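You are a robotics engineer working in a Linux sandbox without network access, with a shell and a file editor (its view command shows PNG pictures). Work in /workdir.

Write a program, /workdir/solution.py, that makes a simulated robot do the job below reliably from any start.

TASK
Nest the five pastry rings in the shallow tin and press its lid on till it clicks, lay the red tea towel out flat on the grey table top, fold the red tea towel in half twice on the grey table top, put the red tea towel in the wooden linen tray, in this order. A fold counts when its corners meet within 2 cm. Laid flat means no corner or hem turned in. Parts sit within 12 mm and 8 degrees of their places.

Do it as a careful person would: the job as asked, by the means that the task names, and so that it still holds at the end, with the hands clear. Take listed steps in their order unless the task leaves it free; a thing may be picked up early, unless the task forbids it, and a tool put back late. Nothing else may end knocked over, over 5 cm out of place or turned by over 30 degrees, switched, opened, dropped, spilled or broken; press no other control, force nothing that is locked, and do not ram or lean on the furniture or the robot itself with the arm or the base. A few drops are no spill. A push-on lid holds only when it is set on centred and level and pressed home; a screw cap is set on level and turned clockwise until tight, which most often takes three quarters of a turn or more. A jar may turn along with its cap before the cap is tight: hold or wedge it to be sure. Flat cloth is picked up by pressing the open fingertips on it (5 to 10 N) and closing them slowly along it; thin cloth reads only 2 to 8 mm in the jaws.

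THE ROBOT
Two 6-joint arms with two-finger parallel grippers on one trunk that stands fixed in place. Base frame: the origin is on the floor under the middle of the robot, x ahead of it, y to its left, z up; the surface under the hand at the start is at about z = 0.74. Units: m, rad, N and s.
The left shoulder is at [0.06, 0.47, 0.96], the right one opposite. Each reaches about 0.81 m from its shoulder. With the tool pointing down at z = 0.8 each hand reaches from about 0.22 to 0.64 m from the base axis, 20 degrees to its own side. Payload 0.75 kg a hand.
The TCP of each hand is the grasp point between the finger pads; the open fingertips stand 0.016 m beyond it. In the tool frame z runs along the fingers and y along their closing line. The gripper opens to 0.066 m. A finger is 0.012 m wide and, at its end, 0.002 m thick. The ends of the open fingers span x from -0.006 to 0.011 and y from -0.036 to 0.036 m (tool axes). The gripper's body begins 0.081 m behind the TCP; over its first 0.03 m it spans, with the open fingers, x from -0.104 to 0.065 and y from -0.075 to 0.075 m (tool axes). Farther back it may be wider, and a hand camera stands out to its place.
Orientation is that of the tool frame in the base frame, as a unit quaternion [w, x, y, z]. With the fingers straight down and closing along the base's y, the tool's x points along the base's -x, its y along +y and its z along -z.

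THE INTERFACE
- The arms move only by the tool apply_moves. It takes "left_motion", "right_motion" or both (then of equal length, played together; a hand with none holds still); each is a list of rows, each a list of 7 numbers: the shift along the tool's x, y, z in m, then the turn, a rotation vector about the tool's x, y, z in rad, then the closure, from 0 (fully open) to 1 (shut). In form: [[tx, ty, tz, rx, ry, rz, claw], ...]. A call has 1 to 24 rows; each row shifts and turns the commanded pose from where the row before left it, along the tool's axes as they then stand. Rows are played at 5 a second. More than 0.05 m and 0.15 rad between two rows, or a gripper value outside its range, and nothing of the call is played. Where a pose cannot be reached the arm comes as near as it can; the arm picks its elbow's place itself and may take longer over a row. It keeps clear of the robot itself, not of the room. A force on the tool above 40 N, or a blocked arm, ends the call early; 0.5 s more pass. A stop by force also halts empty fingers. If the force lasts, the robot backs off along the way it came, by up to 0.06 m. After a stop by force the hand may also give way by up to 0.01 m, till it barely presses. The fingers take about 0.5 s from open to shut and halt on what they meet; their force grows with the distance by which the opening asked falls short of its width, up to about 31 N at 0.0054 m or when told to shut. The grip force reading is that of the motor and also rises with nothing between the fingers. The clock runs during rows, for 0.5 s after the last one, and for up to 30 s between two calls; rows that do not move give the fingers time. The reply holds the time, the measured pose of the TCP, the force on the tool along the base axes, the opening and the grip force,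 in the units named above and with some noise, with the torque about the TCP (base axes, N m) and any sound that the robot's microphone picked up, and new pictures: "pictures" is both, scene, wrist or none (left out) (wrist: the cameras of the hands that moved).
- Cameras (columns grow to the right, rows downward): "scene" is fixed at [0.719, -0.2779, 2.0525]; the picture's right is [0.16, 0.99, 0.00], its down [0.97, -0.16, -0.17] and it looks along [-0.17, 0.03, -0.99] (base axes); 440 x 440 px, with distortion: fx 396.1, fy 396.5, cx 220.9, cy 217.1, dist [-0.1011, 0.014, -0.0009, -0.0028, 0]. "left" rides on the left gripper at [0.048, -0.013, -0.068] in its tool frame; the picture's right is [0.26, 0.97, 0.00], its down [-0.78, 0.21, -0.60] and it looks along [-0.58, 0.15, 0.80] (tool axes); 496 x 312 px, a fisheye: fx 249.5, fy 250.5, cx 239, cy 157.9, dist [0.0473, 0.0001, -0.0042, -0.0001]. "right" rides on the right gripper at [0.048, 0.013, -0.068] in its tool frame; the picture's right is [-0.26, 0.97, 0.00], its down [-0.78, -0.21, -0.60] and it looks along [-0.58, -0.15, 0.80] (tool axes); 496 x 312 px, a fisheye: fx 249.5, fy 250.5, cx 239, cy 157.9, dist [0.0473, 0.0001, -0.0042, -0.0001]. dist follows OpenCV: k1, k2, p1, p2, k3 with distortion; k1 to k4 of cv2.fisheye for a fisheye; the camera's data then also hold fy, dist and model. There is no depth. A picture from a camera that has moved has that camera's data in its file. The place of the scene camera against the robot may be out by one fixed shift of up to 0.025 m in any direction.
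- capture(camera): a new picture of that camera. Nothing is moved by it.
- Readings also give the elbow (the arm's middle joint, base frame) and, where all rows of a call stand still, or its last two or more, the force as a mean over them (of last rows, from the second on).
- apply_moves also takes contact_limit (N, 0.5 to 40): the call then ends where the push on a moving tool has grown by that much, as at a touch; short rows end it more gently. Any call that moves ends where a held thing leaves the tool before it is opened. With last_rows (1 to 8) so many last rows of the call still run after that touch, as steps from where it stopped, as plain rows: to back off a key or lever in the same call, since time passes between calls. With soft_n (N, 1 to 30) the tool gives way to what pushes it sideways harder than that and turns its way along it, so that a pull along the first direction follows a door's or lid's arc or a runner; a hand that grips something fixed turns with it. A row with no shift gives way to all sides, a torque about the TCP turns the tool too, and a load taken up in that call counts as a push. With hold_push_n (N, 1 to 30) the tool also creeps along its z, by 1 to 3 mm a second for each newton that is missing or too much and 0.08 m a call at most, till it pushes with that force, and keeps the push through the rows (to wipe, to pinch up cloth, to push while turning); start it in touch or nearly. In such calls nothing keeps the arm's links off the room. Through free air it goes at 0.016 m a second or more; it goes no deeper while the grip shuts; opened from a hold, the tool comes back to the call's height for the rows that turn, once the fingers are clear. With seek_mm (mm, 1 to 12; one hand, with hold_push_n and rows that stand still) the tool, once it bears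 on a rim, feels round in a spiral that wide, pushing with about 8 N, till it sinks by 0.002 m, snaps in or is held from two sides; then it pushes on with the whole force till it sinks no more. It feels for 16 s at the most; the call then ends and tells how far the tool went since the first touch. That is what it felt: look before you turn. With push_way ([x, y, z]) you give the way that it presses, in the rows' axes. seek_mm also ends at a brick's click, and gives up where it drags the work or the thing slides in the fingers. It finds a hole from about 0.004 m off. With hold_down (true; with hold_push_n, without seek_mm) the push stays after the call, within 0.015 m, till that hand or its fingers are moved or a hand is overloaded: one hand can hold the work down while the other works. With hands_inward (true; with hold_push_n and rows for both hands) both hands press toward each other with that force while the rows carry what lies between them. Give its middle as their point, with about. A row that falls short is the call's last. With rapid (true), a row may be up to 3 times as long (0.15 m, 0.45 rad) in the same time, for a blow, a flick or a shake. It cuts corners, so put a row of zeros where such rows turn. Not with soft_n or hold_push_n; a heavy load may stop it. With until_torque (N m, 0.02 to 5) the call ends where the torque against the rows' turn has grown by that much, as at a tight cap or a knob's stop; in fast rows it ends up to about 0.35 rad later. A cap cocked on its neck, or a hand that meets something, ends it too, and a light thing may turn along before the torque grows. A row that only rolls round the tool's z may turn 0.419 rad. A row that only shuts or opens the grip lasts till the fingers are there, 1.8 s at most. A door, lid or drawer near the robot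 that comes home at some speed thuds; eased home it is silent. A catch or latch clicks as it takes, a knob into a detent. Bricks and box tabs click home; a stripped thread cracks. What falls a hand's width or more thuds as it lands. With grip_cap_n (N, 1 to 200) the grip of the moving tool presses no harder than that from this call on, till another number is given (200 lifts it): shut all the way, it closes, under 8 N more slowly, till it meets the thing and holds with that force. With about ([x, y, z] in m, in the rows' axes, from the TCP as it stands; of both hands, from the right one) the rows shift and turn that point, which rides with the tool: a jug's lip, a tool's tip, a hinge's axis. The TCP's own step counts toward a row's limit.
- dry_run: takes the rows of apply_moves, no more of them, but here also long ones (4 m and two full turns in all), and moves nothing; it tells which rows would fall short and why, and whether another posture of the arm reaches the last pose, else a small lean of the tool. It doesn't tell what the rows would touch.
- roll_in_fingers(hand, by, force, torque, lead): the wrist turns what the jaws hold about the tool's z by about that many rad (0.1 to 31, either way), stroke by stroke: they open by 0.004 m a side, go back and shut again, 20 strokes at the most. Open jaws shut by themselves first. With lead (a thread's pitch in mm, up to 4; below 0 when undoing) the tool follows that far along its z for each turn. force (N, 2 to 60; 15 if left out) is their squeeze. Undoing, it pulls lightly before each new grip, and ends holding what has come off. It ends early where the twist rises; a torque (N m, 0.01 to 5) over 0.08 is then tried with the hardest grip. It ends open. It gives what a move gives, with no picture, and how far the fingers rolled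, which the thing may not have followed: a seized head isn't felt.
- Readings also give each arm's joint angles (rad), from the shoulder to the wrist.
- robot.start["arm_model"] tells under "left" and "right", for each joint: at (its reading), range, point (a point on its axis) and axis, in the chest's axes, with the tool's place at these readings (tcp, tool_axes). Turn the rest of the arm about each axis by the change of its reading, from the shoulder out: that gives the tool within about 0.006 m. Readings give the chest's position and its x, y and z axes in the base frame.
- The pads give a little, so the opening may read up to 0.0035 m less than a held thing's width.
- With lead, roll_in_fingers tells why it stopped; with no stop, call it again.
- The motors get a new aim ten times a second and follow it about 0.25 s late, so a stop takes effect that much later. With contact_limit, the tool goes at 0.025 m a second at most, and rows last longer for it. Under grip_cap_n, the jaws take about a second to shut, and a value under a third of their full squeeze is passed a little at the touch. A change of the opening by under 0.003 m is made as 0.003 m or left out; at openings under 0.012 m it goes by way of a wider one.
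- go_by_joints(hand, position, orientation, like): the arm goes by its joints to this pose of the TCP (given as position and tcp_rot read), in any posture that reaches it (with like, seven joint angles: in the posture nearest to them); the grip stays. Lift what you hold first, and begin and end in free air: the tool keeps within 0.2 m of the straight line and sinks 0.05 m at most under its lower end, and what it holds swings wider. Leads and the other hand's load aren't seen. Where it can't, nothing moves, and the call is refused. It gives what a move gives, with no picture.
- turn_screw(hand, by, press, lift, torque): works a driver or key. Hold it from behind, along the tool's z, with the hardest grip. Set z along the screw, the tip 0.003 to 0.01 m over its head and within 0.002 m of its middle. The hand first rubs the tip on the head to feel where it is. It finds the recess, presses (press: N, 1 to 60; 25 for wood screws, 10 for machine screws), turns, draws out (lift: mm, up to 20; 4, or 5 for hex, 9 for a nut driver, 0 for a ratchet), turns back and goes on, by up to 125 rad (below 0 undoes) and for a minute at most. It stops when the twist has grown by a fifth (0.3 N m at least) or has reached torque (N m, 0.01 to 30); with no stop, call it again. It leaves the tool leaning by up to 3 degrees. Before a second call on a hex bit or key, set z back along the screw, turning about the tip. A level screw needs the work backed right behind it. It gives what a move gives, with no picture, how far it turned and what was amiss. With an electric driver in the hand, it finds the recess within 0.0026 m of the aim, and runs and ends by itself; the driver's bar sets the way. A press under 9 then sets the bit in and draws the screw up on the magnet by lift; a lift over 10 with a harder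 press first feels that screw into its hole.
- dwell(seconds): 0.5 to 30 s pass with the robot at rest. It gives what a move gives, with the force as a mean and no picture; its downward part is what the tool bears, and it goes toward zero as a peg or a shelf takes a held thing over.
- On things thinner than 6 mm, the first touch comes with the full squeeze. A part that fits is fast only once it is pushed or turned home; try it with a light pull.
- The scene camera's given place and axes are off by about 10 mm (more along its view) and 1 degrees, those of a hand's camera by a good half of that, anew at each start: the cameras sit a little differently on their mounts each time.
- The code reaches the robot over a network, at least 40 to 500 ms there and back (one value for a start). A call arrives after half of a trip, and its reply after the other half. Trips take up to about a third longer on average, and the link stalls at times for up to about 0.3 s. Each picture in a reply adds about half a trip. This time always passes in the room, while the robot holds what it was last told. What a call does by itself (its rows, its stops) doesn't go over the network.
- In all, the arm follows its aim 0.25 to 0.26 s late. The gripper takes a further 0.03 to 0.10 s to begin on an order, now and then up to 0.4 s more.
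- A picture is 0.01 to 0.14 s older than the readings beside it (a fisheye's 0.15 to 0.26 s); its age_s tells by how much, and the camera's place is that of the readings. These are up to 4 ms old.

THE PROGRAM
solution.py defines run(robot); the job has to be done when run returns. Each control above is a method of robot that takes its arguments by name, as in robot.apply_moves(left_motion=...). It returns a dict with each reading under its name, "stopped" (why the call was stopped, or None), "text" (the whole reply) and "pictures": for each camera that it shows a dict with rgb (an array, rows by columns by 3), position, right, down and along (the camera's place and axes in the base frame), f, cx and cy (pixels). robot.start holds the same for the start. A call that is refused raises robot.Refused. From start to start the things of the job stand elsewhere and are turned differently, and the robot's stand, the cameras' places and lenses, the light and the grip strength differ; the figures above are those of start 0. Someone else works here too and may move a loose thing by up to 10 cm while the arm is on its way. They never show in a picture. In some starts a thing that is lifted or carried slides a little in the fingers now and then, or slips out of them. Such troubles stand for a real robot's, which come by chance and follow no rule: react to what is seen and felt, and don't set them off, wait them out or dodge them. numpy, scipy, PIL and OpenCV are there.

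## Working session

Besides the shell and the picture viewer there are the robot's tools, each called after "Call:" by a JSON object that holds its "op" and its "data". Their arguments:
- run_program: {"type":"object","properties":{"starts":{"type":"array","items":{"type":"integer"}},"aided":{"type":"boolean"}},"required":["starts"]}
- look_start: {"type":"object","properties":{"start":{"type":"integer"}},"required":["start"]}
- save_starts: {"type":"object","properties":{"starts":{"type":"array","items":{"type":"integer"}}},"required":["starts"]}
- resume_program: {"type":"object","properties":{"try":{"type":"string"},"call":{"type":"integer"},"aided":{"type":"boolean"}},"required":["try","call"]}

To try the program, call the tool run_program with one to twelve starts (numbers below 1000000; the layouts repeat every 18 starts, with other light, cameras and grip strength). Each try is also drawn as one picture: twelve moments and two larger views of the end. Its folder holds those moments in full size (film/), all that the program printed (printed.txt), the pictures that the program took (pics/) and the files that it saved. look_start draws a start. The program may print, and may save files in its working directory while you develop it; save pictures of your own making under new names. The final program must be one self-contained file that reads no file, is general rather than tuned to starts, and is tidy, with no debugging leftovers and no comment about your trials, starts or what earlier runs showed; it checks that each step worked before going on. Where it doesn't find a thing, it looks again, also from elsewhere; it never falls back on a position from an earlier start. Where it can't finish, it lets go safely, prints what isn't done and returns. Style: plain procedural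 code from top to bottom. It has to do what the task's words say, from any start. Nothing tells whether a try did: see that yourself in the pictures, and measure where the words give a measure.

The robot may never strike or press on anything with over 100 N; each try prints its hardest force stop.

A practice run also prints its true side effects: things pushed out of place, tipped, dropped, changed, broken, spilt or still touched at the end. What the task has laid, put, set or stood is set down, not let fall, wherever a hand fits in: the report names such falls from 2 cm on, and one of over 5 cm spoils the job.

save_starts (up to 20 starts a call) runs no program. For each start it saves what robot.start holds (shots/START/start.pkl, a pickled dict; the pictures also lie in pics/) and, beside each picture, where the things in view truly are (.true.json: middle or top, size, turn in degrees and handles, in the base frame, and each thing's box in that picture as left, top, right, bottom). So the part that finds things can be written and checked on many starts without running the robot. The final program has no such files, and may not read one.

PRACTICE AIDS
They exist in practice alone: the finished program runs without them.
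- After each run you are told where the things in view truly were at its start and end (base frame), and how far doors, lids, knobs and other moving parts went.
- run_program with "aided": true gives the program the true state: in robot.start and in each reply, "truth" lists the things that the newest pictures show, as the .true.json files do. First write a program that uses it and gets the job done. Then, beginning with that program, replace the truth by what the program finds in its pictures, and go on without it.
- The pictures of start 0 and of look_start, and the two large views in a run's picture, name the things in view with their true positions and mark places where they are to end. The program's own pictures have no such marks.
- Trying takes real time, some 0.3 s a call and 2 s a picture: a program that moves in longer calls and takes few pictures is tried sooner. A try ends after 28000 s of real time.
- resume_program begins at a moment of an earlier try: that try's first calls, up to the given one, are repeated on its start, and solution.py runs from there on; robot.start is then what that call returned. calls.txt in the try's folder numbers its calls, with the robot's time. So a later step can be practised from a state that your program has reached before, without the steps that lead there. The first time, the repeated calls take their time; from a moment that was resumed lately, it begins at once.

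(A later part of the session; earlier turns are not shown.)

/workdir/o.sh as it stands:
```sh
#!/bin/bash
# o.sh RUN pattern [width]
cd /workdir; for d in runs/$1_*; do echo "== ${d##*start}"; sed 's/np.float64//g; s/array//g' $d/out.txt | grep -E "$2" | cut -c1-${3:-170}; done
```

Call:
{"op": "run_program", "data": {"starts": [36,37,38,39,40,41,42,43,44,45,46,47], "aided": true}}

```text
start 36: the program ran to its end; ended at 131 s after 68 calls; force stops 0; side effects: linen tray was pushed out of place; picture: runs/072_start36/film.png
truly, at the start (base frame, m): shallow tin middle [0.339, 0.064, 0.759], turned 12.0 degrees; purple pastry ring middle [0.43, 0.159, 0.767], turned 83.0 degrees; blue pastry ring middle [0.223, 0.054, 0.767], turned -85.0 degrees; green pastry ring middle [0.226, 0.109, 0.767], turned 100.0 degrees; yellow pastry ring middle [0.298, 0.187, 0.767], turned 65.0 degrees; red pastry ring middle [0.439, 0.094, 0.767], turned 114.0 degrees; deep tin lid middle [0.594, 0.084, 0.772], turned 84.0 degrees; red tea towel middle [0.387, -0.171, 0.757], its own corners [[0.265, -0.097, 0.77], [0.3, -0.291, 0.741], [0.528, -0.259, 0.755], [0.511, -0.104, 0.741]], 25% lying open; grey table top top [0.548, -0.173, 0.74], turned -90.0 degrees; linen tray top [0.399, -0.49, 0.746], turned -100.0 degrees; pastry board middle [0.311, 0.111, 0.746], turned -85.0 degrees; wooden linen tray middle [0.399, -0.49, 0.757], turned -100.0 degrees; wooden coaster middle [0.548, 0.128, 0.744], turned -83.0 degrees
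truly, at the end (base frame, m): shallow tin middle [0.339, 0.064, 0.759], turned 12.0 degrees; purple pastry ring middle [0.43, 0.159, 0.767], turned 83.0 degrees; blue pastry ring middle [0.223, 0.054, 0.767], turned -85.0 degrees; green pastry ring middle [0.226, 0.109, 0.767], turned 100.0 degrees; yellow pastry ring middle [0.298, 0.187, 0.767], turned 65.0 degrees; red pastry ring middle [0.439, 0.094, 0.767], turned 114.0 degrees; deep tin lid middle [0.594, 0.084, 0.772], turned 84.0 degrees; red tea towel middle [0.4, -0.184, 0.743], its own corners [[0.294, -0.018, 0.745], [0.292, -0.361, 0.744], [0.3, -0.365, 0.741], [0.288, -0.011, 0.743]], 49% lying open; grey table top top [0.548, -0.173, 0.74], turned -90.0 degrees; linen tray top [0.394, -0.565, 0.746], turned -96.0 degrees; wooden coaster middle [0.548, 0.128, 0.744], turned -83.0 degrees; pastry board middle [0.311, 0.111, 0.746], turned -85.0 degrees; blue washing tub middle [0.536, 0.331, 0.772], turned -89.0 degrees; candle leaflet middle [0.837, 0.057, 0.873], turned -90.0 degrees

start 37: the program ran to its end; ended at 333 s after 210 calls; force stops 0; side effects: gingham is still touched; picture: runs/072_start37/film.png
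truly, at the start (base frame, m): shallow tin middle [0.378, 0.142, 0.759], turned -90.0 degrees; purple pastry ring middle [0.481, 0.174, 0.767], turned -34.0 degrees; blue pastry ring middle [0.491, 0.275, 0.767], turned 20.0 degrees; green pastry ring middle [0.259, 0.188, 0.767], turned 95.0 degrees; yellow pastry ring middle [0.355, 0.245, 0.767], turned -156.0 degrees; red pastry ring middle [0.512, 0.09, 0.762], turned 91.0 degrees; deep tin lid middle [0.641, 0.168, 0.773], turned 68.0 degrees; red tea towel middle [0.437, -0.121, 0.757], its own corners [[0.315, -0.047, 0.77], [0.35, -0.241, 0.741], [0.578, -0.209, 0.755], [0.561, -0.054, 0.741]], 25% lying open; grey table top top [0.598, -0.123, 0.74], turned -90.0 degrees; linen tray top [0.438, -0.451, 0.746], turned -74.0 degrees; pastry board middle [0.378, 0.187, 0.746], turned -90.0 degrees; wooden linen tray middle [0.438, -0.451, 0.757], turned -74.0 degrees
truly, at the end (base frame, m): shallow tin middle [0.38, 0.137, 0.759], turned -88.0 degrees; purple pastry ring middle [0.482, 0.173, 0.767], turned -32.0 degrees; blue pastry ring middle [0.488, 0.273, 0.767], turned 22.0 degrees; green pastry ring middle [0.259, 0.181, 0.767], turned 96.0 degrees; yellow pastry ring middle [0.354, 0.239, 0.767], turned -154.0 degrees; red pastry ring middle [0.275, -0.16, 0.761], turned -92.0 degrees; deep tin lid middle [0.641, 0.168, 0.773], turned 68.0 degrees; red tea towel middle [0.397, -0.303, 0.771], its own corners [[0.391, -0.429, 0.799], [0.398, -0.402, 0.747], [0.375, -0.374, 0.741], [0.219, -0.156, 0.741]], 27% lying open; grey table top top [0.598, -0.123, 0.74], turned -90.0 degrees; linen tray top [0.445, -0.491, 0.746], turned -76.0 degrees; wooden linen tray middle [0.445, -0.491, 0.757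], turned -76.0 degrees; pastry board middle [0.379, 0.182, 0.746], turned -88.0 degrees; wooden coaster middle [0.585, 0.177, 0.744], turned -87.0 degrees; teal t-shirt middle [0.679, -0.755, 0.775], its own corners (two of the hem, then the upper outer ends) [[0.76, -0.76, 0.742], [0.684, -0.778, 0.741], [0.663, -0.657, 0.741], [0.74, -0.828, 0.743]], the middle of its top edge [0.587, -0.703, 0.742], 17% lying open; blue washing tub middle [0.618, 0.392, 0.772], turned -90.0 degrees

start 38: the program ran to its end; ended at 165 s after 95 calls; force stops 0; side effects: linen tray was pushed out of place; gingham is still touched; picture: runs/072_start38/film.png
truly, at the start (base frame, m): shallow tin middle [0.259, 0.143, 0.759], turned 101.0 degrees; purple pastry ring middle [0.431, 0.162, 0.767], turned -24.0 degrees; blue pastry ring middle [0.413, 0.212, 0.767], turned 146.0 degrees; green pastry ring middle [0.266, 0.226, 0.767], turned 68.0 degrees; yellow pastry ring middle [0.345, 0.186, 0.767], turned -91.0 degrees; red pastry ring middle [0.366, 0.052, 0.767], turned 147.0 degrees; deep tin lid middle [0.546, 0.066, 0.773], turned -76.0 degrees; red tea towel middle [0.387, -0.171, 0.757], its own corners [[0.265, -0.097, 0.77], [0.3, -0.291, 0.741], [0.528, -0.259, 0.755], [0.511, -0.104, 0.741]], 25% lying open; grey table top top [0.548, -0.173, 0.74], turned -90.0 degrees; linen tray top [0.385, -0.451, 0.746], turned -92.0 degrees; pastry board middle [0.339, 0.131, 0.746], turned -91.0 degrees; wooden coaster middle [0.554, 0.122, 0.744], turned -100.0 degrees; wooden linen tray middle [0.385, -0.451, 0.757], turned -92.0 degrees; blue washing tub middle [0.568, 0.342, 0.772], turned -90.0 degrees
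truly, at the end (base frame, m): shallow tin middle [0.261, 0.146, 0.759], turned 100.0 degrees; purple pastry ring middle [0.432, 0.163, 0.767], turned -24.0 degrees; blue pastry ring middle [0.415, 0.213, 0.767], turned 145.0 degrees; green pastry ring middle [0.268, 0.229, 0.767], turned 68.0 degrees; yellow pastry ring middle [0.346, 0.189, 0.767], turned -91.0 degrees; red pastry ring middle [0.363, 0.057, 0.767], turned 144.0 degrees; deep tin lid middle [0.532, 0.062, 0.772], turned -79.0 degrees; red tea towel middle [0.364, -0.133, 0.79], its own corners [[0.303, -0.049, 0.957], [0.228, -0.268, 0.743], [0.263, -0.286, 0.741], [0.311, -0.043, 0.94]], 36% lying open; grey table top top [0.548, -0.173, 0.74], turned -90.0 degrees; linen tray top [0.384, -0.512, 0.746], turned -90.0 degrees; wooden coaster middle [0.551, 0.124, 0.744], turned -101.0 degrees; pastry board middle [0.34, 0.134, 0.746], turned -91.0 degrees; candle leaflet middle [0.837, 0.057, 0.873], turned -90.0 degrees; blue washing tub middle [0.568, 0.342, 0.772], turned -90.0 degrees

start 39: the program ran to its end; ended at 205 s after 100 calls; force stops 0; side effects: linen tray was pushed out of place; gingham is still touched; picture: runs/072_start39/film.png
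truly, at the start (base frame, m): shallow tin middle [0.328, 0.092, 0.759], turned -90.0 degrees; purple pastry ring middle [0.382, 0.162, 0.767], turned -27.0 degrees; blue pastry ring middle [0.212, 0.119, 0.767], turned -48.0 degrees; green pastry ring middle [0.258, 0.227, 0.767], turned -80.0 degrees; yellow pastry ring middle [0.219, 0.047, 0.767], turned -6.0 degrees; red pastry ring middle [0.341, 0.226, 0.767], turned 83.0 degrees; deep tin lid middle [0.55, 0.166, 0.773], turned -95.0 degrees; red tea towel middle [0.387, -0.171, 0.757], its own corners [[0.265, -0.097, 0.77], [0.3, -0.291, 0.741], [0.526, -0.248, 0.761], [0.511, -0.104, 0.741]], 24% lying open; grey table top top [0.548, -0.173, 0.74], turned -90.0 degrees; linen tray top [0.4, -0.418, 0.746], turned -78.0 degrees; pastry board middle [0.328, 0.137, 0.746], turned -90.0 degrees; wooden linen tray middle [0.4, -0.418, 0.757], turned -78.0 degrees; wooden coaster middle [0.588, 0.133, 0.744], turned -73.0 degrees; blue washing tub middle [0.568, 0.342, 0.772], turned -90.0 degrees
truly, at the end (base frame, m): shallow tin middle [0.328, 0.092, 0.759], turned -90.0 degrees; purple pastry ring middle [0.382, 0.162, 0.767], turned -27.0 degrees; green pastry ring middle [0.258, 0.227, 0.767], turned -80.0 degrees; yellow pastry ring middle [0.219, 0.047, 0.767], turned -6.0 degrees; red pastry ring middle [0.341, 0.226, 0.767], turned 83.0 degrees; deep tin lid middle [0.55, 0.166, 0.773], turned -95.0 degrees; red tea towel middle [0.263, -0.216, 0.884], its own corners [[0.274, -0.245, 1.079], [0.213, -0.292, 0.779], [0.204, -0.266, 0.752], [0.252, -0.224, 1.085]], 13% lying open; grey table top top [0.548, -0.173, 0.74], turned -90.0 degrees; linen tray top [0.414, -0.533, 0.746], turned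 -83.0 degrees; pastry board middle [0.328, 0.137, 0.746], turned -90.0 degrees

start 40: the program ran to its end; ended at 254 s after 149 calls; force stops 0; side effects: none; picture: runs/072_start40/film.png
truly, at the start (base frame, m): shallow tin middle [0.366, 0.131, 0.759], turned -87.0 degrees; purple pastry ring middle [0.309, 0.199, 0.767], turned -61.0 degrees; blue pastry ring middle [0.534, 0.192, 0.756], turned -86.0 degrees; green pastry ring middle [0.241, 0.251, 0.767], turned 44.0 degrees; yellow pastry ring middle [0.401, 0.253, 0.767], turned -49.0 degrees; red pastry ring middle [0.449, 0.093, 0.767], turned -174.0 degrees; deep tin lid middle [0.62, 0.172, 0.775], turned 9.0 degrees; red tea towel middle [0.437, -0.121, 0.757], its own corners [[0.315, -0.047, 0.77], [0.35, -0.241, 0.741], [0.578, -0.209, 0.755], [0.561, -0.054, 0.741]], 25% lying open; grey table top top [0.598, -0.123, 0.74], turned -90.0 degrees; linen tray top [0.462, -0.46, 0.746], turned -82.0 degrees
truly, at the end (base frame, m): shallow tin middle [0.366, 0.131, 0.759], turned -87.0 degrees; purple pastry ring middle [0.309, 0.199, 0.767], turned -61.0 degrees; blue pastry ring middle [0.534, 0.192, 0.756], turned -86.0 degrees; green pastry ring middle [0.241, 0.251, 0.767], turned 44.0 degrees; yellow pastry ring middle [0.401, 0.253, 0.767], turned -49.0 degrees; red pastry ring middle [0.45, 0.115, 0.767], turned 176.0 degrees; deep tin lid middle [0.62, 0.172, 0.775], turned 9.0 degrees; red tea towel middle [0.444, -0.399, 0.77], its own corners [[0.495, -0.495, 0.764], [0.461, -0.587, 0.747], [0.401, -0.365, 0.741], [0.421, -0.342, 0.769]], 22% lying open; grey table top top [0.598, -0.123, 0.74], turned -90.0 degrees; linen tray top [0.466, -0.489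, 0.746], turned -83.0 degrees; wooden linen tray middle [0.466, -0.489, 0.757], turned -83.0 degrees; pastry board middle [0.364, 0.176, 0.746], turned -87.0 degrees; teal t-shirt middle [0.679, -0.755, 0.775], its own corners (two of the hem, then the upper outer ends) [[0.76, -0.76, 0.742], [0.684, -0.778, 0.741], [0.663, -0.657, 0.741], [0.74, -0.828, 0.743]], the middle of its top edge [0.587, -0.703, 0.742], 17% lying open; wooden coaster middle [0.612, 0.156, 0.744], turned -58.0 degrees; blue washing tub middle [0.644, 0.381, 0.772], turned -88.0 degrees; icing leaflet middle [0.887, -0.353, 0.873], turned -90.0 degrees

start 41: the program ran to its end; ended at 234 s after 137 calls; force stops 0; side effects: linen tray was pushed out of place; picture: runs/072_start41/film.png
truly, at the start (base frame, m): shallow tin middle [0.338, 0.166, 0.759], turned -108.0 degrees; purple pastry ring middle [0.456, 0.371, 0.752], turned 179.0 degrees; blue pastry ring middle [0.243, 0.141, 0.761], turned 46.0 degrees; green pastry ring middle [0.257, 0.271, 0.767], turned -37.0 degrees; yellow pastry ring middle [0.371, 0.332, 0.767], turned -79.0 degrees; red pastry ring middle [0.486, 0.227, 0.767], turned -75.0 degrees; deep tin lid middle [0.625, 0.229, 0.771], turned 159.0 degrees; red tea towel middle [0.437, -0.071, 0.757], its own corners [[0.315, 0.003, 0.77], [0.35, -0.191, 0.741], [0.578, -0.159, 0.755], [0.561, -0.004, 0.741]], 25% lying open; grey table top top [0.598, -0.073, 0.74], turned -90.0 degrees; linen tray top [0.438, -0.357, 0.746], turned -74.0 degrees; pastry board middle [0.376, 0.244, 0.746], turned -92.0 degrees; wooden coaster middle [0.585, 0.176, 0.744], turned -92.0 degrees; wooden linen tray middle [0.438, -0.357, 0.757], turned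 -74.0 degrees; blue washing tub middle [0.618, 0.442, 0.772], turned -90.0 degrees
truly, at the end (base frame, m): shallow tin middle [0.338, 0.166, 0.759], turned -108.0 degrees; purple pastry ring middle [0.456, 0.371, 0.752], turned 179.0 degrees; blue pastry ring middle [0.243, 0.141, 0.761], turned 46.0 degrees; green pastry ring middle [0.257, 0.271, 0.767], turned -37.0 degrees; yellow pastry ring middle [0.371, 0.332, 0.767], turned -79.0 degrees; red pastry ring middle [0.486, 0.227, 0.767], turned -75.0 degrees; deep tin lid middle [0.625, 0.229, 0.771], turned 159.0 degrees; red tea towel middle [0.435, -0.442, 0.767], its own corners [[0.411, -0.593, 0.747], [0.433, -0.514, 0.75], [0.423, -0.453, 0.747], [0.388, -0.344, 0.777]], 23% lying open; grey table top top [0.598, -0.073, 0.74], turned -90.0 degrees; linen tray top [0.455, -0.47, 0.746], turned -77.0 degrees; wooden linen tray middle [0.455, -0.47, 0.757], turned -77.0 degrees; pastry board middle [0.376, 0.244, 0.746], turned -92.0 degrees; teal t-shirt middle [0.679, -0.705, 0.775], its own corners (two of the hem, then the upper outer ends) [[0.76, -0.71, 0.742], [0.684, -0.728, 0.741], [0.663, -0.607, 0.741], [0.74, -0.778, 0.743]], the middle of its top edge [0.587, -0.653, 0.742], 17% lying open; wooden coaster middle [0.585, 0.176, 0.744], turned -92.0 degrees; blue washing tub middle [0.618, 0.442, 0.772], turned -90.0 degrees

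start 42: the program ran to its end; ended at 169 s after 90 calls; force stops 0; side effects: gingham is still touched; picture: runs/072_start42/film.png
truly, at the start (base frame, m): shallow tin middle [0.354, 0.111, 0.759], turned -103.0 degrees; purple pastry ring middle [0.514, 0.174, 0.752], turned -89.0 degrees; blue pastry ring middle [0.43, 0.274, 0.767], turned -86.0 degrees; green pastry ring middle [0.248, 0.197, 0.767], turned 59.0 degrees; yellow pastry ring middle [0.365, 0.294, 0.762], turned -95.0 degrees; red pastry ring middle [0.472, 0.095, 0.767], turned -122.0 degrees; deep tin lid middle [0.616, 0.169, 0.775], turned 26.0 degrees; red tea towel middle [0.437, -0.121, 0.757], its own corners [[0.315, -0.047, 0.77], [0.35, -0.241, 0.741], [0.578, -0.209, 0.755], [0.561, -0.054, 0.741]], 25% lying open; grey table top top [0.598, -0.123, 0.74], turned -90.0 degrees; linen tray top [0.451, -0.472, 0.746], turned -106.0 degrees; wooden linen tray middle [0.451, -0.472, 0.757], turned -106.0 degrees
truly, at the end (base frame, m): shallow tin middle [0.358, 0.104, 0.759], turned -101.0 degrees; purple pastry ring middle [0.514, 0.174, 0.752], turned -88.0 degrees; blue pastry ring middle [0.429, 0.269, 0.767], turned -84.0 degrees; green pastry ring middle [0.25, 0.186, 0.767], turned 61.0 degrees; yellow pastry ring middle [0.365, 0.293, 0.761], turned -96.0 degrees; red pastry ring middle [0.413, 0.046, 0.755], turned 162.0 degrees; deep tin lid middle [0.616, 0.169, 0.775], turned 26.0 degrees; red tea towel middle [0.3, -0.161, 0.838], its own corners [[0.292, -0.233, 1.061], [0.331, -0.228, 0.756], [0.328, -0.25, 0.741], [0.206, -0.122, 0.741]], 18% lying open; grey table top top [0.598, -0.123, 0.74], turned -90.0 degrees; linen tray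 top [0.447, -0.512, 0.746], turned -103.0 degrees; pastry board middle [0.363, 0.176, 0.746], turned -86.0 degrees

start 43: the program ran to its end; ended at 231 s after 127 calls; force stops 0; side effects: gingham is still touched; picture: runs/072_start43/film.png
truly, at the start (base frame, m): shallow tin middle [0.401, 0.094, 0.759], turned -3.0 degrees; purple pastry ring middle [0.465, 0.269, 0.767], turned 14.0 degrees; blue pastry ring middle [0.29, 0.167, 0.767], turned -96.0 degrees; green pastry ring middle [0.25, 0.262, 0.767], turned -18.0 degrees; yellow pastry ring middle [0.323, 0.269, 0.767], turned -131.0 degrees; red pastry ring middle [0.487, 0.156, 0.767], turned 73.0 degrees; deep tin lid middle [0.595, 0.187, 0.775], turned 37.0 degrees; red tea towel middle [0.437, -0.121, 0.757], its own corners [[0.315, -0.047, 0.77], [0.35, -0.241, 0.741], [0.578, -0.209, 0.755], [0.561, -0.054, 0.741]], 25% lying open; grey table top top [0.598, -0.123, 0.74], turned -90.0 degrees; linen tray top [0.422, -0.475, 0.746], turned -81.0 degrees; pastry board middle [0.378, 0.187, 0.746], turned -90.0 degrees; wooden linen tray middle [0.422, -0.475, 0.757], turned -81.0 degrees; wooden coaster middle [0.614, 0.172, 0.744], turned -68.0 degrees
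truly, at the end (base frame, m): shallow tin middle [0.426, 0.073, 0.759], turned -2.0 degrees; purple pastry ring middle [0.493, 0.249, 0.767], turned 16.0 degrees; blue pastry ring middle [0.319, 0.143, 0.767], turned -95.0 degrees; green pastry ring middle [0.268, 0.247, 0.762], turned -16.0 degrees; yellow pastry ring middle [0.35, 0.245, 0.767], turned -129.0 degrees; red pastry ring middle [0.497, 0.154, 0.767], turned 68.0 degrees; deep tin lid middle [0.595, 0.187, 0.775], turned 37.0 degrees; red tea towel middle [0.285, -0.172, 0.839], its own corners [[0.267, -0.225, 1.058], [0.293, -0.278, 0.767], [0.307, -0.266, 0.741], [0.188, -0.167, 0.739]], 18% lying open; grey table top top [0.598, -0.123, 0.74], turned -90.0 degrees; linen tray top [0.429, -0.523, 0.746], turned -83.0 degrees; pastry board middle [0.411, 0.164, 0.746], turned -88.0 degrees

start 44: the program ran to its end; ended at 263 s after 135 calls; force stops 0; side effects: linen tray was pushed out of place; picture: runs/072_start44/film.png
truly, at the start (base frame, m): shallow tin middle [0.366, 0.179, 0.759], turned -88.0 degrees; purple pastry ring middle [0.493, 0.307, 0.767], turned 92.0 degrees; blue pastry ring middle [0.278, 0.152, 0.767], turned 23.0 degrees; green pastry ring middle [0.437, 0.336, 0.762], turned 56.0 degrees; yellow pastry ring middle [0.27, 0.272, 0.767], turned -86.0 degrees; red pastry ring middle [0.499, 0.171, 0.767], turned -44.0 degrees; deep tin lid middle [0.632, 0.175, 0.773], turned -2.0 degrees; red tea towel middle [0.437, -0.071, 0.757], its own corners [[0.315, 0.003, 0.77], [0.35, -0.191, 0.741], [0.578, -0.159, 0.755], [0.561, -0.004, 0.741]], 25% lying open; grey table top top [0.598, -0.073, 0.74], turned -90.0 degrees; linen tray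 top [0.421, -0.427, 0.746], turned -108.0 degrees; pastry board middle [0.364, 0.224, 0.746], turned -88.0 degrees; wooden coaster middle [0.572, 0.179, 0.744], turned -100.0 degrees
truly, at the end (base frame, m): shallow tin middle [0.401, 0.263, 0.759], turned -88.0 degrees; purple pastry ring middle [0.494, 0.307, 0.767], turned 92.0 degrees; blue pastry ring middle [0.278, 0.154, 0.767], turned 23.0 degrees; green pastry ring middle [0.438, 0.338, 0.761], turned 56.0 degrees; yellow pastry ring middle [0.271, 0.273, 0.767], turned -87.0 degrees; red pastry ring middle [0.5, 0.171, 0.767], turned -45.0 degrees; deep tin lid middle [0.632, 0.175, 0.773], turned -2.0 degrees; red tea towel middle [0.41, -0.409, 0.767], its own corners [[0.317, -0.579, 0.747], [0.342, -0.334, 0.749], [0.289, -0.289, 0.743], [0.453, -0.355, 0.786]], 26% lying open; grey table top top [0.598, -0.073, 0.74], turned -90.0 degrees; linen tray top [0.412, -0.48, 0.746], turned -105.0 degrees; wooden linen tray middle [0.412, -0.48, 0.757], turned -105.0 degrees; pastry board middle [0.366, 0.224, 0.746], turned -88.0 degrees; wooden coaster middle [0.572, 0.179, 0.744], turned -100.0 degrees; teal t-shirt middle [0.679, -0.705, 0.775], its own corners (two of the hem, then the upper outer ends) [[0.76, -0.71, 0.742], [0.684, -0.728, 0.741], [0.663, -0.607, 0.741], [0.74, -0.778, 0.743]], the middle of its top edge [0.587, -0.653, 0.742], 17% lying open

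start 45: the program ran to its end; ended at 150 s after 81 calls; force stops 0; side effects: none; picture: runs/072_start45/film.png
truly, at the start (base frame, m): shallow tin middle [0.371, 0.085, 0.757], turned -116.0 degrees; purple pastry ring middle [0.408, 0.191, 0.767], turned 13.0 degrees; blue pastry ring middle [0.28, 0.094, 0.767], turned -166.0 degrees; green pastry ring middle [0.308, 0.259, 0.767], turned -14.0 degrees; yellow pastry ring middle [0.332, 0.179, 0.767], turned -163.0 degrees; red pastry ring middle [0.502, 0.132, 0.767], turned 20.0 degrees; deep tin lid middle [0.632, 0.151, 0.772], turned -173.0 degrees; red tea towel middle [0.437, -0.121, 0.757], its own corners [[0.315, -0.047, 0.77], [0.35, -0.241, 0.741], [0.578, -0.209, 0.755], [0.561, -0.054, 0.741]], 25% lying open; grey table top top [0.598, -0.123, 0.74], turned -90.0 degrees; linen tray top [0.411, -0.522, 0.746], turned -81.0 degrees; wooden linen tray middle [0.411, -0.522, 0.757], turned -81.0 degrees; pastry board middle [0.378, 0.187, 0.746], turned -90.0 degrees
truly, at the end (base frame, m): shallow tin middle [0.371, 0.085, 0.757], turned -116.0 degrees; purple pastry ring middle [0.408, 0.191, 0.767], turned 13.0 degrees; blue pastry ring middle [0.28, 0.094, 0.767], turned -166.0 degrees; green pastry ring middle [0.308, 0.259, 0.767], turned -14.0 degrees; yellow pastry ring middle [0.332, 0.179, 0.767], turned -163.0 degrees; red pastry ring middle [0.502, 0.132, 0.767], turned 20.0 degrees; deep tin lid middle [0.632, 0.151, 0.772], turned -173.0 degrees; red tea towel middle [0.418, -0.166, 0.743], its own corners [[0.293, 0.008, 0.741], [0.291, -0.335, 0.744], [0.305, -0.336, 0.741], [0.319, 0.014, 0.744]], 50% lying open; grey table top top [0.598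, -0.123, 0.74], turned -90.0 degrees; pastry board middle [0.378, 0.187, 0.746], turned -90.0 degrees; wooden coaster middle [0.62, 0.2, 0.744], turned -119.0 degrees; blue washing tub middle [0.586, 0.382, 0.772], turned -91.0 degrees; candle leaflet middle [0.887, 0.107, 0.873], turned -90.0 degrees; red letter candle middle [0.743, 0.243, 0.544], turned -90.0 degrees; wooden linen tray middle [0.411, -0.522, 0.757], turned -81.0 degrees

start 46: the program ran to its end; ended at 247 s after 144 calls; force stops 0; side effects: linen tray was pushed out of place; picture: runs/072_start46/film.png
truly, at the start (base frame, m): shallow tin middle [0.297, 0.083, 0.757], turned -64.0 degrees; purple pastry ring middle [0.306, 0.219, 0.767], turned -155.0 degrees; blue pastry ring middle [0.301, 0.168, 0.767], turned -133.0 degrees; green pastry ring middle [0.281, 0.278, 0.767], turned -109.0 degrees; yellow pastry ring middle [0.389, 0.269, 0.767], turned 112.0 degrees; red pastry ring middle [0.476, 0.136, 0.767], turned -92.0 degrees; deep tin lid middle [0.636, 0.139, 0.773], turned -176.0 degrees; red tea towel middle [0.437, -0.121, 0.757], its own corners [[0.315, -0.048, 0.77], [0.35, -0.241, 0.741], [0.578, -0.209, 0.755], [0.561, -0.054, 0.741]], 25% lying open; grey table top top [0.598, -0.123, 0.74], turned -90.0 degrees; linen tray top [0.455, -0.428, 0.746], turned -114.0 degrees; pastry board middle [0.382, 0.183, 0.746], turned -92.0 degrees; wooden linen tray middle [0.455, -0.428, 0.757], turned -114.0 degrees
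truly, at the end (base frame, m): shallow tin middle [0.297, 0.083, 0.757], turned -64.0 degrees; purple pastry ring middle [0.306, 0.219, 0.767], turned -155.0 degrees; blue pastry ring middle [0.301, 0.168, 0.767], turned -133.0 degrees; green pastry ring middle [0.281, 0.278, 0.767], turned -109.0 degrees; yellow pastry ring middle [0.389, 0.269, 0.767], turned 112.0 degrees; red pastry ring middle [0.476, 0.136, 0.767], turned -92.0 degrees; deep tin lid middle [0.636, 0.139, 0.773], turned -176.0 degrees; red tea towel middle [0.452, -0.461, 0.763], its own corners [[0.35, -0.609, 0.747], [0.404, -0.412, 0.76], [0.318, -0.392, 0.775], [0.338, -0.379, 0.778]], 30% lying open; grey table top top [0.598, -0.123, 0.74], turned -90.0 degrees; linen tray top [0.436, -0.549, 0.746], turned -105.0 degrees; wooden linen tray middle [0.436, -0.549, 0.757], turned -105.0 degrees; pastry board middle [0.382, 0.183, 0.746], turned -92.0 degrees; teal t-shirt middle [0.679, -0.755, 0.775], its own corners (two of the hem, then the upper outer ends) [[0.76, -0.76, 0.742], [0.684, -0.778, 0.741], [0.663, -0.657, 0.741], [0.74, -0.828, 0.743]], the middle of its top edge [0.587, -0.703, 0.742], 17% lying open; wooden coaster middle [0.61, 0.193, 0.744], turned -71.0 degrees; blue washing tub middle [0.645, 0.383, 0.772], turned -92.0 degrees

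start 47: the program ran to its end; ended at 220 s after 126 calls; force stops 1, the hardest at 40 N; side effects: gingham is still touched; picture: runs/072_start47/film.png
truly, at the start (base frame, m): shallow tin middle [0.332, 0.1, 0.759], turned 13.0 degrees; purple pastry ring middle [0.261, 0.174, 0.767], turned -63.0 degrees; blue pastry ring middle [0.249, 0.092, 0.767], turned -169.0 degrees; green pastry ring middle [0.375, 0.183, 0.767], turned -49.0 degrees; yellow pastry ring middle [0.377, 0.275, 0.762], turned -71.0 degrees; red pastry ring middle [0.484, 0.217, 0.767], turned 163.0 degrees; deep tin lid middle [0.629, 0.218, 0.771], turned -122.0 degrees; red tea towel middle [0.437, -0.121, 0.757], its own corners [[0.315, -0.047, 0.77], [0.35, -0.241, 0.741], [0.578, -0.209, 0.755], [0.561, -0.054, 0.741]], 25% lying open; grey table top top [0.598, -0.123, 0.74], turned -90.0 degrees; linen tray top [0.441, -0.479, 0.746], turned -88.0 degrees; pastry board middle [0.363, 0.165, 0.746], turned -92.0 degrees; wooden linen tray middle [0.441, -0.479, 0.757], turned -88.0 degrees; wooden coaster middle [0.583, 0.167, 0.744], turned -92.0 degrees
truly, at the end (base frame, m): shallow tin middle [0.332, 0.1, 0.759], turned 13.0 degrees; purple pastry ring middle [0.261, 0.175, 0.767], turned -63.0 degrees; blue pastry ring middle [0.245, 0.083, 0.768], turned -164.0 degrees; green pastry ring middle [0.376, 0.183, 0.767], turned -49.0 degrees; yellow pastry ring middle [0.377, 0.276, 0.762], turned -71.0 degrees; red pastry ring middle [0.484, 0.218, 0.767], turned 163.0 degrees; deep tin lid middle [0.629, 0.218, 0.771], turned -122.0 degrees; red tea towel middle [0.271, 0.018, 0.865], its own corners [[0.259, 0.089, 0.849], [0.356, -0.023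, 0.742], [0.344, -0.048, 0.741], [0.302, 0.083, 0.875]], 13% lying open; grey table top top [0.598, -0.123, 0.74], turned -90.0 degrees; linen tray top [0.441, -0.479, 0.746], turned -88.0 degrees; pastry board middle [0.363, 0.166, 0.746], turned -92.0 degrees
```

```bash
cd /workdir; ./o.sh 072 'pinched|neat|fell|scraped|hooked|\] hang|half laid|over|fold 2|stack|let go|Trouble|Error|gripped' 130
```

```text
== 36
[74.4] pinched [('left', 0.0022, 32.1), ('right', 0.0021, 31.9)]
[82.2] hang A-D [-8, -45, 451] B-C [-43, 6, 450] C [293, -362, 767] D [256, -18, 774] top 1.246 open 0.11 spread 557
[91.9] over A-D [18, -32, 22] B-C [18, 22, 16] C [293, -360, 741] D [297, -9, 741] top 0.782 open 0.48 spread 351
[96.0] neaten A-D [9, -5, 2] B-C [5, 8, 2] C [293, -360, 741] D [297, -9, 741] top 0.77 open 0.49 spread 351
[107.0] neaten A-D [9, -8, 0] B-C [-7, 4, 3] C [293, -363, 741] D [295, -9, 743] top 0.767 open 0.5 spread 354
[117.9] neat A-D [6, -7, 2] B-C [-8, 4, 3] C [300, -365, 741] D [288, -11, 743] top 0.767 open 0.49 spread 354
    raise Trouble('a place is out of reach')
<run_path>.Trouble: a place is out of reach
== 37
[76.9] pinched [('left', 0.0, 25.9), ('right', 0.0021, 33.1)]
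[95.6] pinched [('left', 0.0, 25.6)]
[118.4] pinched [('left', 0.0, 26.1)]
[139.3] pinched [('left', 0.0, 25.8)]
[162.2] pinched [('left', 0.0, 25.9)]
[184.2] pinched [('left', 0.0021, 33.3)]
[191.4] hang A-D [-13, -66, 435] B-C [-34, -17, 455] C [286, -252, 762] D [271, 81, 775] top 1.24 open 0.09 spread 564
[200.7] over A-D [27, -32, 0] B-C [17, 22, 14] C [283, -258, 741] D [304, 91, 744] top 0.785 open 0.45 spread 350
[205.5] neaten A-D [25, -27, 0] B-C [18, 11, 3] C [283, -259, 741] D [304, 91, 744] top 0.785 open 0.46 spread 351
[216.4] neaten A-D [-13, -5, -9] B-C [7, 12, 2] C [270, -255, 741] D [297, 91, 750] top 0.785 open 0.49 spread 347
[226.8] neat A-D [-47, -1, 0] B-C [4, 10, 2] C [264, -253, 741] D [304, 91, 743] top 0.782 open 0.49 spread 346
[260.6] scraped [('left', 0.003, 33.1), ('right', 0.0018, 20.8)]
[260.6] scraped A-D [-7, -26, 18] B-C [4, 10, 2] C [264, -253, 741] D [305, 83, 747] top 0.777 open 0.48 spread 339
[272.3] hang A-D [13, -226, 331] B-C [5, 1, 9] C [266, -254, 741] D [251, 40, 741] top 1.086 open 0.24 spread 401
[274.8] half laid A-D [283, -220, 101] B-C [-25, 13, 0] C [267, -254, 741] D [249, 36, 741] top 0.856 open 0.28 spread 372
[281.3] over A-D [38, -238, 24] B-C [-29, 14, 0] C [267, -254, 741] D [249, 36, 741] top 0.813 open 0.24 spread 291
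[285.1] fold 2 A-D [34, -235, 26] B-C [-30, 15, 0] C [267, -254, 741] D [250, 36, 741] top 0.81 open 0.24 spread 290
[285.1]    stack A,B,C,D [[32, 47], [-15, 8], [15, -8], [-2, 282]]
[320.6] a move fell short: stopped in row 4 (right hand): the held thing left the tool; the commanded pose is now the measured one
[329.0] scraped [('right', 0.0042, 33.2)]
[329.0] gripped A-D [31, -222, 30] B-C [-17, 11, 0] C [268, -248, 741] D [250, 37, 741] top 0.818 open 0.24 spread 286
[329.0]    stack A,B,C,D [[22, 57], [-9, 6], [9, -6], [-10, 279]]
  File "solution.py", line 2093, in stack
    if S['reading']['clock'] > S.get('limit', 1e9): raise RuntimeError('time limit')
RuntimeError: time limit
== 38
[74.7] pinched [('left', 0.0022, 32.6), ('right', 0.0019, 33.0)]
[82.6] hang A-D [-3, -53, 445] B-C [-32, 0, 455] C [279, -322, 761] D [252, 19, 775] top 1.238 open 0.1 spread 557
[92.3] over A-D [25, -35, 11] B-C [20, 25, 15] C [279, -329, 741] D [284, 23, 742] top 0.783 open 0.48 spread 352
[96.5] neaten A-D [-9, -5, -1] B-C [-2, 24, 1] C [279, -329, 741] D [284, 23, 742] top 0.769 open 0.49 spread 352
[107.6] neaten A-D [-25, -5, -1] B-C [-7, 3, 3] C [279, -331, 741] D [289, 23, 744] top 0.764 open 0.5 spread 354
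[117.9] neat A-D [-24, -2, -1] B-C [-9, 4, 3] C [286, -332, 741] D [303, 20, 744] top 0.764 open 0.49 spread 352
[140.9] hooked 0.0 23.7 [ 0.014  -0.017   0.0166]
[162.1] scraped [('right', 0.0022, 21.4)]
[162.1] scraped A-D [-8, -7, 17] B-C [-9, 5, 3] C [283, -327, 741] D [321, 7, 773] top 0.79 open 0.49 spread 338
[165.1] a move fell short: ['row 10 (row 10: the arm would meet the other arm; short by 0.013 m and 0.0 rad)']
    raise Trouble('the towel slipped out of the fingers')
<run_path>.Trouble: the towel slipped out of the fingers
== 39
[90.2] pinched [('left', 0.0022, 21.0), ('right', 0.0022, 21.1)]
[98.2] hang A-D [-24, -38, 457] B-C [-49, 11, 461] C [296, -329, 755] D [255, 7, 758] top 1.251 open 0.1 spread 562
[109.5] over A-D [7, -39, 7] B-C [20, 25, 14] C [275, -337, 741] D [284, 16, 742] top 0.791 open 0.49 spread 353
[114.5] neaten A-D [-13, -38, 0] B-C [-3, 11, 2] C [275, -337, 741] D [283, 16, 743] top 0.761 open 0.51 spread 353
[127.5] neaten A-D [-15, -14, -3] B-C [-19, 12, 1] C [273, -329, 741] D [290, 24, 744] top 0.759 open 0.52 spread 353
[140.6] neat A-D [-11, -25, -1] B-C [-22, 11, 1] C [294, -337, 741] D [292, 15, 742] top 0.759 open 0.5 spread 352
[164.6] hooked 0.0 16.5 [ 0.0002 -0.0194 -0.0025]
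[191.6] scraped [('right', 0.0029, 17.8)]
[191.6] scraped A-D [-16, -24, -6] B-C [-22, 14, 1] C [283, -329, 741] D [320, -2, 777] top 0.789 open 0.49 spread 331
    raise Trouble('the towel slipped out of the fingers')
<run_path>.Trouble: the towel slipped out of the fingers
== 40
[80.4] pinched [('left', 0.0023, 33.1), ('right', 0.002, 32.7)]
[87.7] hang A-D [-15, -48, 448] B-C [-40, 9, 458] C [286, -288, 758] D [250, 55, 774] top 1.242 open 0.11 spread 554
[97.3] over A-D [12, -29, 20] B-C [19, 34, 19] C [285, -303, 741] D [284, 49, 742] top 0.784 open 0.49 spread 352
[102.1] neaten A-D [-31, -7, -1] B-C [-12, 10, 0] C [285, -303, 741] D [283, 49, 742] top 0.76 open 0.53 spread 352
[114.9] neaten A-D [-39, -3, 1] B-C [-22, 6, 1] C [294, -307, 741] D [305, 46, 742] top 0.759 open 0.52 spread 353
[126.7] neat A-D [-34, 1, 0] B-C [-27, 8, 1] C [311, -308, 741] D [312, 40, 741] top 0.759 open 0.52 spread 351
[165.9] scraped [('left', 0.0031, 32.8), ('right', 0.0023, 19.7)]
[165.9] scraped A-D [-8, -31, 25] B-C [-29, 9, 2] C [309, -305, 741] D [319, 45, 741] top 0.79 open 0.49 spread 350
[177.9] hang A-D [38, -154, 210] B-C [-29, -192, 33] C [326, -32, 741] D [226, -30, 870] top 1.096 open 0.13 spread 377
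[180.6] half laid A-D [154, -213, 84] B-C [-27, -178, 16] C [370, -29, 741] D [379, 28, 770] top 0.877 open 0.36 spread 276
[187.9] over A-D [14, -138, 11] B-C [-24, -174, 16] C [358, -12, 741] D [366, 55, 764] top 0.796 open 0.22 spread 243
[192.8] fold 2 A-D [47, -142, 2] B-C [-28, -174, 16] C [359, -13, 741] D [367, 51, 766] top 0.798 open 0.23 spread 241
[192.8]    stack A,B,C,D [[69, 9], [-14, -87], [14, 87], [22, 151]]
[239.3] scraped [('right', 0.0027, 33.0)]
[239.3] gripped A-D [49, -144, 2] B-C [8, -141, 0] C [359, -13, 741] D [368, 50, 766] top 0.799 open 0.21 spread 206
[239.3]    stack A,B,C,D [[54, -10], [4, -70], [-4, 70], [5, 134]]
[244.1]    stack A,B,C,D [[62, 22], [26, -71], [-26, 71], [-38, 139]]
[247.3]    stack A,B,C,D [[66, -24], [30, -106], [-29, 106], [-10, 129]]
[251.1] let go A-D [74, -153, -5] B-C [60, -222, 6] C [401, -365, 741] D [421, -342, 769] top 0.813 open 0.22 spread 249
[251.1]    stack A,B,C,D [[64, -19], [30, -111], [-30, 111], [-10, 134]]
== 41
[76.7] pinched [('left', 0.0018, 33.3), ('right', 0.002, 33.4)]
[84.3] hang A-D [-13, -41, 453] B-C [-42, 8, 464] C [294, -258, 755] D [245, 81, 759] top 1.247 open 0.09 spread 567
[93.8] over A-D [4, -30, 9] B-C [20, 22, 16] C [277, -266, 741] D [266, 83, 742] top 0.786 open 0.49 spread 349
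[97.6] neaten A-D [-23, -10, -1] B-C [-2, 8, 2] C [277, -266, 741] D [266, 83, 742] top 0.76 open 0.51 spread 349
[108.0] neaten A-D [-18, -1, 0] B-C [-12, 7, 3] C [277, -267, 741] D [267, 83, 741] top 0.759 open 0.52 spread 350
[117.6] neat A-D [-20, -1, 0] B-C [-14, 6, 4] C [291, -270, 741] D [280, 81, 741] top 0.759 open 0.52 spread 351
[153.0] scraped [('left', 0.006, 19.9), ('right', 0.0022, 20.0)]
[153.0] scraped A-D [4, -30, 32] B-C [-17, 8, 4] C [285, -265, 741] D [290, 84, 741] top 0.791 open 0.46 spread 349
[164.1] hang A-D [50, -200, 207] B-C [64, -128, 31] C [257, -29, 741] D [220, 55, 879] top 1.101 open 0.12 spread 364
[166.7] half laid A-D [111, -229, 112] B-C [51, -130, 4] C [275, -27, 741] D [425, 88, 742] top 0.868 open 0.3 spread 306
[173.5] over A-D [-72, -167, 33] B-C [79, -111, 5] C [272, -32, 741] D [394, 110, 741] top 0.802 open 0.22 spread 257
[177.8] fold 2 A-D [-115, -179, 5] B-C [80, -114, 3] C [271, -30, 741] D [394, 110, 741] top 0.796 open 0.24 spread 258
[177.8]    stack A,B,C,D [[-32, 18], [40, -57], [-40, 57], [83, 197]]
[214.5] a move fell short: stopped in row 4 (right hand): the held thing left the tool; the commanded pose is now the measured one
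[217.2] scraped [('right', 0.0047, 26.7)]
[217.2] gripped A-D [-106, -157, 44] B-C [89, -47, 0] C [241, -44, 741] D [396, 111, 741] top 0.796 open 0.22 spread 219
[217.2]    stack A,B,C,D [[5, 22], [45, -23], [-44, 24], [111, 178]]
[223.6]    stack A,B,C,D [[-19, -90], [40, -22], [-39, 23], [-28, 108]]
[226.8]    stack A,B,C,D [[-19, -81], [6, -31], [-6, 31], [-40, 140]]
[230.9] let go A-D [23, -249, -30] B-C [10, -61, 3] C [423, -453, 747] D [388, -344, 777] top 0.808 open 0.23 spread 252
[230.9]    stack A,B,C,D [[-17, -109], [5, -30], [-5, 31], [-40, 140]]
== 42
[75.8] pinched [('left', 0.002, 33.2), ('right', 0.002, 33.1)]
[83.1] hang A-D [-10, -47, 443] B-C [-45, 4, 464] C [300, -290, 752] D [264, 52, 762] top 1.24 open 0.1 spread 566
[92.5] over A-D [24, -26, 0] B-C [19, 24, 12] C [285, -288, 741] D [299, 62, 743] top 0.777 open 0.48 spread 350
[97.1] neaten A-D [21, -21, 4] B-C [-8, 18, 0] C [285, -288, 741] D [299, 63, 743] top 0.761 open 0.49 spread 351
[107.7] neaten A-D [21, -17, -1] B-C [-15, 5, 4] C [290, -276, 741] D [277, 76, 744] top 0.76 open 0.51 spread 352
[116.5] neat A-D [13, -8, -2] B-C [-22, 7, 4] C [298, -270, 741] D [261, 75, 745] top 0.761 open 0.49 spread 347
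[139.1] hooked 0.0 25.9 [ 0.0026 -0.0137 -0.0045]
[157.1] scraped [('right', 0.002, 32.8)]
[157.1] scraped A-D [18, -24, 24] B-C [-22, 7, 3] C [298, -270, 741] D [268, 64, 745] top 0.786 open 0.48 spread 335
    raise Trouble('the towel slipped out of the fingers')
<run_path>.Trouble: the towel slipped out of the fingers
== 43
[81.7] pinched [('left', 0.0, 25.2), ('right', 0.002, 32.9)]
[106.6] pinched [('left', 0.0, 25.9)]
[131.3] pinched [('left', 0.0021, 32.9)]
[139.0] hang A-D [-19, -60, 433] B-C [-42, -10, 456] C [292, -295, 761] D [285, 41, 770] top 1.239 open 0.1 spread 566
[149.1] over A-D [29, -27, 0] B-C [19, 27, 16] C [286, -299, 741] D [297, 53, 742] top 0.779 open 0.47 spread 352
[153.0] neaten A-D [30, -27, -1] B-C [-2, 32, 2] C [286, -299, 741] D [297, 53, 743] top 0.771 open 0.48 spread 352
[163.3] neaten A-D [24, -18, -2] B-C [-14, 19, 4] C [285, -289, 741] D [270, 62, 745] top 0.765 open 0.5 spread 351
[172.5] neat A-D [22, -16, 0] B-C [-19, 20, 3] C [292, -291, 741] D [250, 57, 743] top 0.766 open 0.49 spread 351
[195.1] hooked 0.0 25.4 [ 0.0076 -0.0192  0.0066]
[215.2] a move fell short: stopped in row 4 (right hand): the held thing left the tool; the commanded pose is now the measured one
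[218.3] scraped [('right', 0.0027, 22.8)]
[218.3] scraped A-D [19, -14, 12] B-C [-19, 19, 3] C [288, -287, 741] D [258, 58, 743] top 0.789 open 0.47 spread 346
    raise Trouble('the towel slipped out of the fingers')
<run_path>.Trouble: the towel slipped out of the fingers
== 44
[83.9] pinched [('left', 0.0022, 32.8), ('right', 0.0021, 33.9)]
[91.8] hang A-D [-22, -60, 447] B-C [-43, -14, 464] C [293, -238, 753] D [269, 104, 779] top 1.245 open 0.12 spread 565
[102.9] over A-D [19, -30, 20] B-C [45, 27, 13] C [278, -235, 741] D [308, 115, 742] top 0.783 open 0.47 spread 351
[107.4] neaten A-D [6, -5, 2] B-C [33, 11, 2] C [278, -235, 741] D [308, 115, 741] top 0.773 open 0.47 spread 351
[119.0] neaten A-D [8, -10, -1] B-C [13, 6, 6] C [261, -236, 741] D [303, 115, 744] top 0.769 open 0.48 spread 354
[130.3] neat A-D [3, -7, 1] B-C [5, 4, 7] C [257, -235, 741] D [298, 117, 744] top 0.772 open 0.48 spread 354
[173.9] scraped [('left', 0.0032, 33.2), ('right', 0.0021, 33.2)]
[173.9] scraped A-D [2, -11, 10] B-C [4, 5, 7] C [262, -233, 741] D [310, 112, 747] top 0.79 open 0.45 spread 348
[185.3] hang A-D [54, -158, 150] B-C [25, -138, 32] C [238, -31, 741] D [211, 14, 912] top 1.102 open 0.11 spread 341
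[188.4] half laid A-D [113, -168, 75] B-C [38, -76, -13] C [288, -92, 754] D [420, 24, 755] top 0.875 open 0.35 spread 262
[196.2] over A-D [-83, -150, 5] B-C [43, -79, -11] C [283, -89, 753] D [416, 40, 747] top 0.804 open 0.27 spread 227
[201.9] fold 2 A-D [-106, -177, -6] B-C [46, -83, -8] C [280, -85, 750] D [416, 40, 747] top 0.79 open 0.28 spread 227
[201.9]    stack A,B,C,D [[7, -11], [23, -42], [-23, 41], [113, 166]]
[245.2] scraped [('right', 0.0026, 13.7)]
[245.2] gripped A-D [-67, -164, 5] B-C [49, -46, -8] C [274, -74, 749] D [420, 44, 747] top 0.803 open 0.26 spread 191
[245.2]    stack A,B,C,D [[54, -23], [25, -23], [-24, 23], [122, 141]]
[250.9]    stack A,B,C,D [[59, -210], [-1, -62], [1, 62], [180, 6]]
[254.9]    stack A,B,C,D [[1, -264], [27, -22], [-27, 22], [138, -43]]
[259.4] let go A-D [-136, -224, -39] B-C [53, -45, 6] C [289, -289, 743] D [453, -355, 786] top 0.816 open 0.26 spread 291
[259.4]    stack A,B,C,D [[2, -267], [27, -23], [-27, 23], [138, -43]]
== 45
[69.2] pinched [('left', 0.0, 26.3), ('right', 0.0021, 33.3)]
[92.5] pinched [('left', 0.0018, 33.3)]
[100.4] hang A-D [-15, -14, 450] B-C [-36, 23, 457] C [285, -331, 761] D [273, 12, 760] top 1.242 open 0.09 spread 559
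[110.2] over A-D [17, -11, 12] B-C [22, 28, 19] C [293, -339, 741] D [289, 12, 742] top 0.783 open 0.49 spread 351
[114.6] neaten A-D [-24, -12, -1] B-C [0, 8, 2] C [293, -339, 741] D [289, 12, 742] top 0.761 open 0.5 spread 351
[126.8] neaten A-D [-24, -7, -1] B-C [-13, 1, 2] C [295, -342, 741] D [301, 10, 742] top 0.76 open 0.5 spread 352
[137.3] neat A-D [-26, -6, -3] B-C [-14, 1, 3] C [305, -336, 741] D [319, 14, 744] top 0.762 open 0.5 spread 350
    raise Trouble('a place is out of reach')
<run_path>.Trouble: a place is out of reach
== 46
[76.9] pinched [('left', 0.0022, 33.6), ('right', 0.0019, 33.5)]
[84.3] hang A-D [-15, -41, 455] B-C [-35, 14, 452] C [289, -319, 764] D [265, 24, 769] top 1.244 open 0.11 spread 555
[93.6] over A-D [17, -33, 24] B-C [20, 29, 16] C [291, -330, 741] D [285, 22, 742] top 0.791 open 0.48 spread 352
[97.2] neaten A-D [-30, -11, -1] B-C [-1, 8, 1] C [291, -330, 741] D [284, 21, 742] top 0.761 open 0.51 spread 351
[109.1] neaten A-D [-35, -7, 0] B-C [-11, 1, 5] C [287, -328, 741] D [309, 25, 741] top 0.763 open 0.52 spread 354
[119.6] neat A-D [-26, -5, 0] B-C [-12, 1, 6] C [289, -325, 741] D [310, 23, 741] top 0.763 open 0.51 spread 349
[139.2] a move fell short: ['row 7 (row 7: joint 2 at its end (1 is at the shoulder); short by 0.005 m and 0.0 rad)']
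[141.3] hooked 0.0019 32.7 [-0.0052 -0.0163 -0.0007]
[164.1] scraped [('right', 0.0022, 33.1)]
[164.1] scraped A-D [-14, -19, -7] B-C [-13, 4, 5] C [283, -312, 741] D [333, 12, 785] top 0.791 open 0.49 spread 331
[176.4] hang A-D [17, -14, -11] B-C [23, -38, 18] C [263, -230, 756] D [251, -210, 1099] top 1.102 open 0.08 spread 344
[179.1] half laid A-D [18, -13, -11] B-C [38, -44, 0] C [288, -231, 742] D [516, -211, 869] top 0.871 open 0.39 spread 272
[185.6] over A-D [18, -14, -10] B-C [38, -44, 0] C [287, -231, 742] D [311, -200, 791] top 0.794 open 0.29 spread 91
[189.8] fold 2 A-D [4, -28, 0] B-C [38, -44, 1] C [287, -231, 741] D [284, -207, 742] top 0.774 open 0.29 spread 79
[189.8]    stack A,B,C,D [[-18, 18], [19, -22], [-19, 22], [-22, 46]]
[222.5] a move fell short: stopped in row 4 (right hand): the held thing left the tool; the commanded pose is now the measured one
[227.3] scraped [('right', 0.0022, 32.6)]
[227.3] gripped A-D [18, -26, 3] B-C [37, -40, 1] C [294, -211, 743] D [293, -188, 743] top 0.788 open 0.28 spread 74
[227.3]    stack A,B,C,D [[-2, 17], [19, -20], [-19, 20], [-20, 43]]
[232.1]    stack A,B,C,D [[49, -147], [6, -38], [-6, 38], [11, 56]]
[235.1]    stack A,B,C,D [[-11, -206], [43, -10], [-43, 10], [-23, 23]]
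[243.7] let go A-D [12, -230, -31] B-C [86, -20, -15] C [318, -392, 775] D [338, -379, 778] top 0.803 open 0.3 spread 232
[243.7]    stack A,B,C,D [[-11, -207], [43, -10], [-43, 10], [-23, 23]]
== 47
[67.2] pinched [('left', 0.0, 25.9), ('right', 0.002, 32.9)]
[90.8] pinched [('left', 0.0, 25.3)]
[115.3] pinched [('left', 0.002, 32.8)]
[123.0] hang A-D [-21, -46, 434] B-C [-41, -13, 459] C [284, -283, 756] D [266, 41, 768] top 1.237 open 0.1 spread 560
[132.6] over A-D [17, -23, -2] B-C [49, 30, 14] C [271, -292, 741] D [280, 58, 746] top 0.778 open 0.48 spread 350
[141.5] neaten A-D [16, -23, -6] B-C [43, 14, 2] C [271, -292, 741] D [281, 58, 748] top 0.776 open 0.48 spread 350
[152.7] neaten A-D [10, -9, 2] B-C [35, -1, 3] C [236, -279, 741] D [271, 71, 741] top 0.769 open 0.48 spread 352
[163.9] neat A-D [-6, -3, -1] B-C [36, -3, 3] C [202, -272, 741] D [266, 73, 743] top 0.767 open 0.49 spread 351
[188.1] hooked 0.0018 32.3 [ 0.0005 -0.0198 -0.0019]
[196.2] a move fell short: stopped in row 5 (right hand): the force on the tool passed its limit at 40 N (the readings are from af
[207.6] scraped [('right', 0.0, 22.3)]
[207.6] scraped A-D [-6, -3, -4] B-C [36, -2, 3] C [202, -270, 741] D [279, 72, 746] top 0.777 open 0.48 spread 351
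    raise Trouble('the towel slipped out of the fingers')
<run_path>.Trouble: the towel slipped out of the fingers
```

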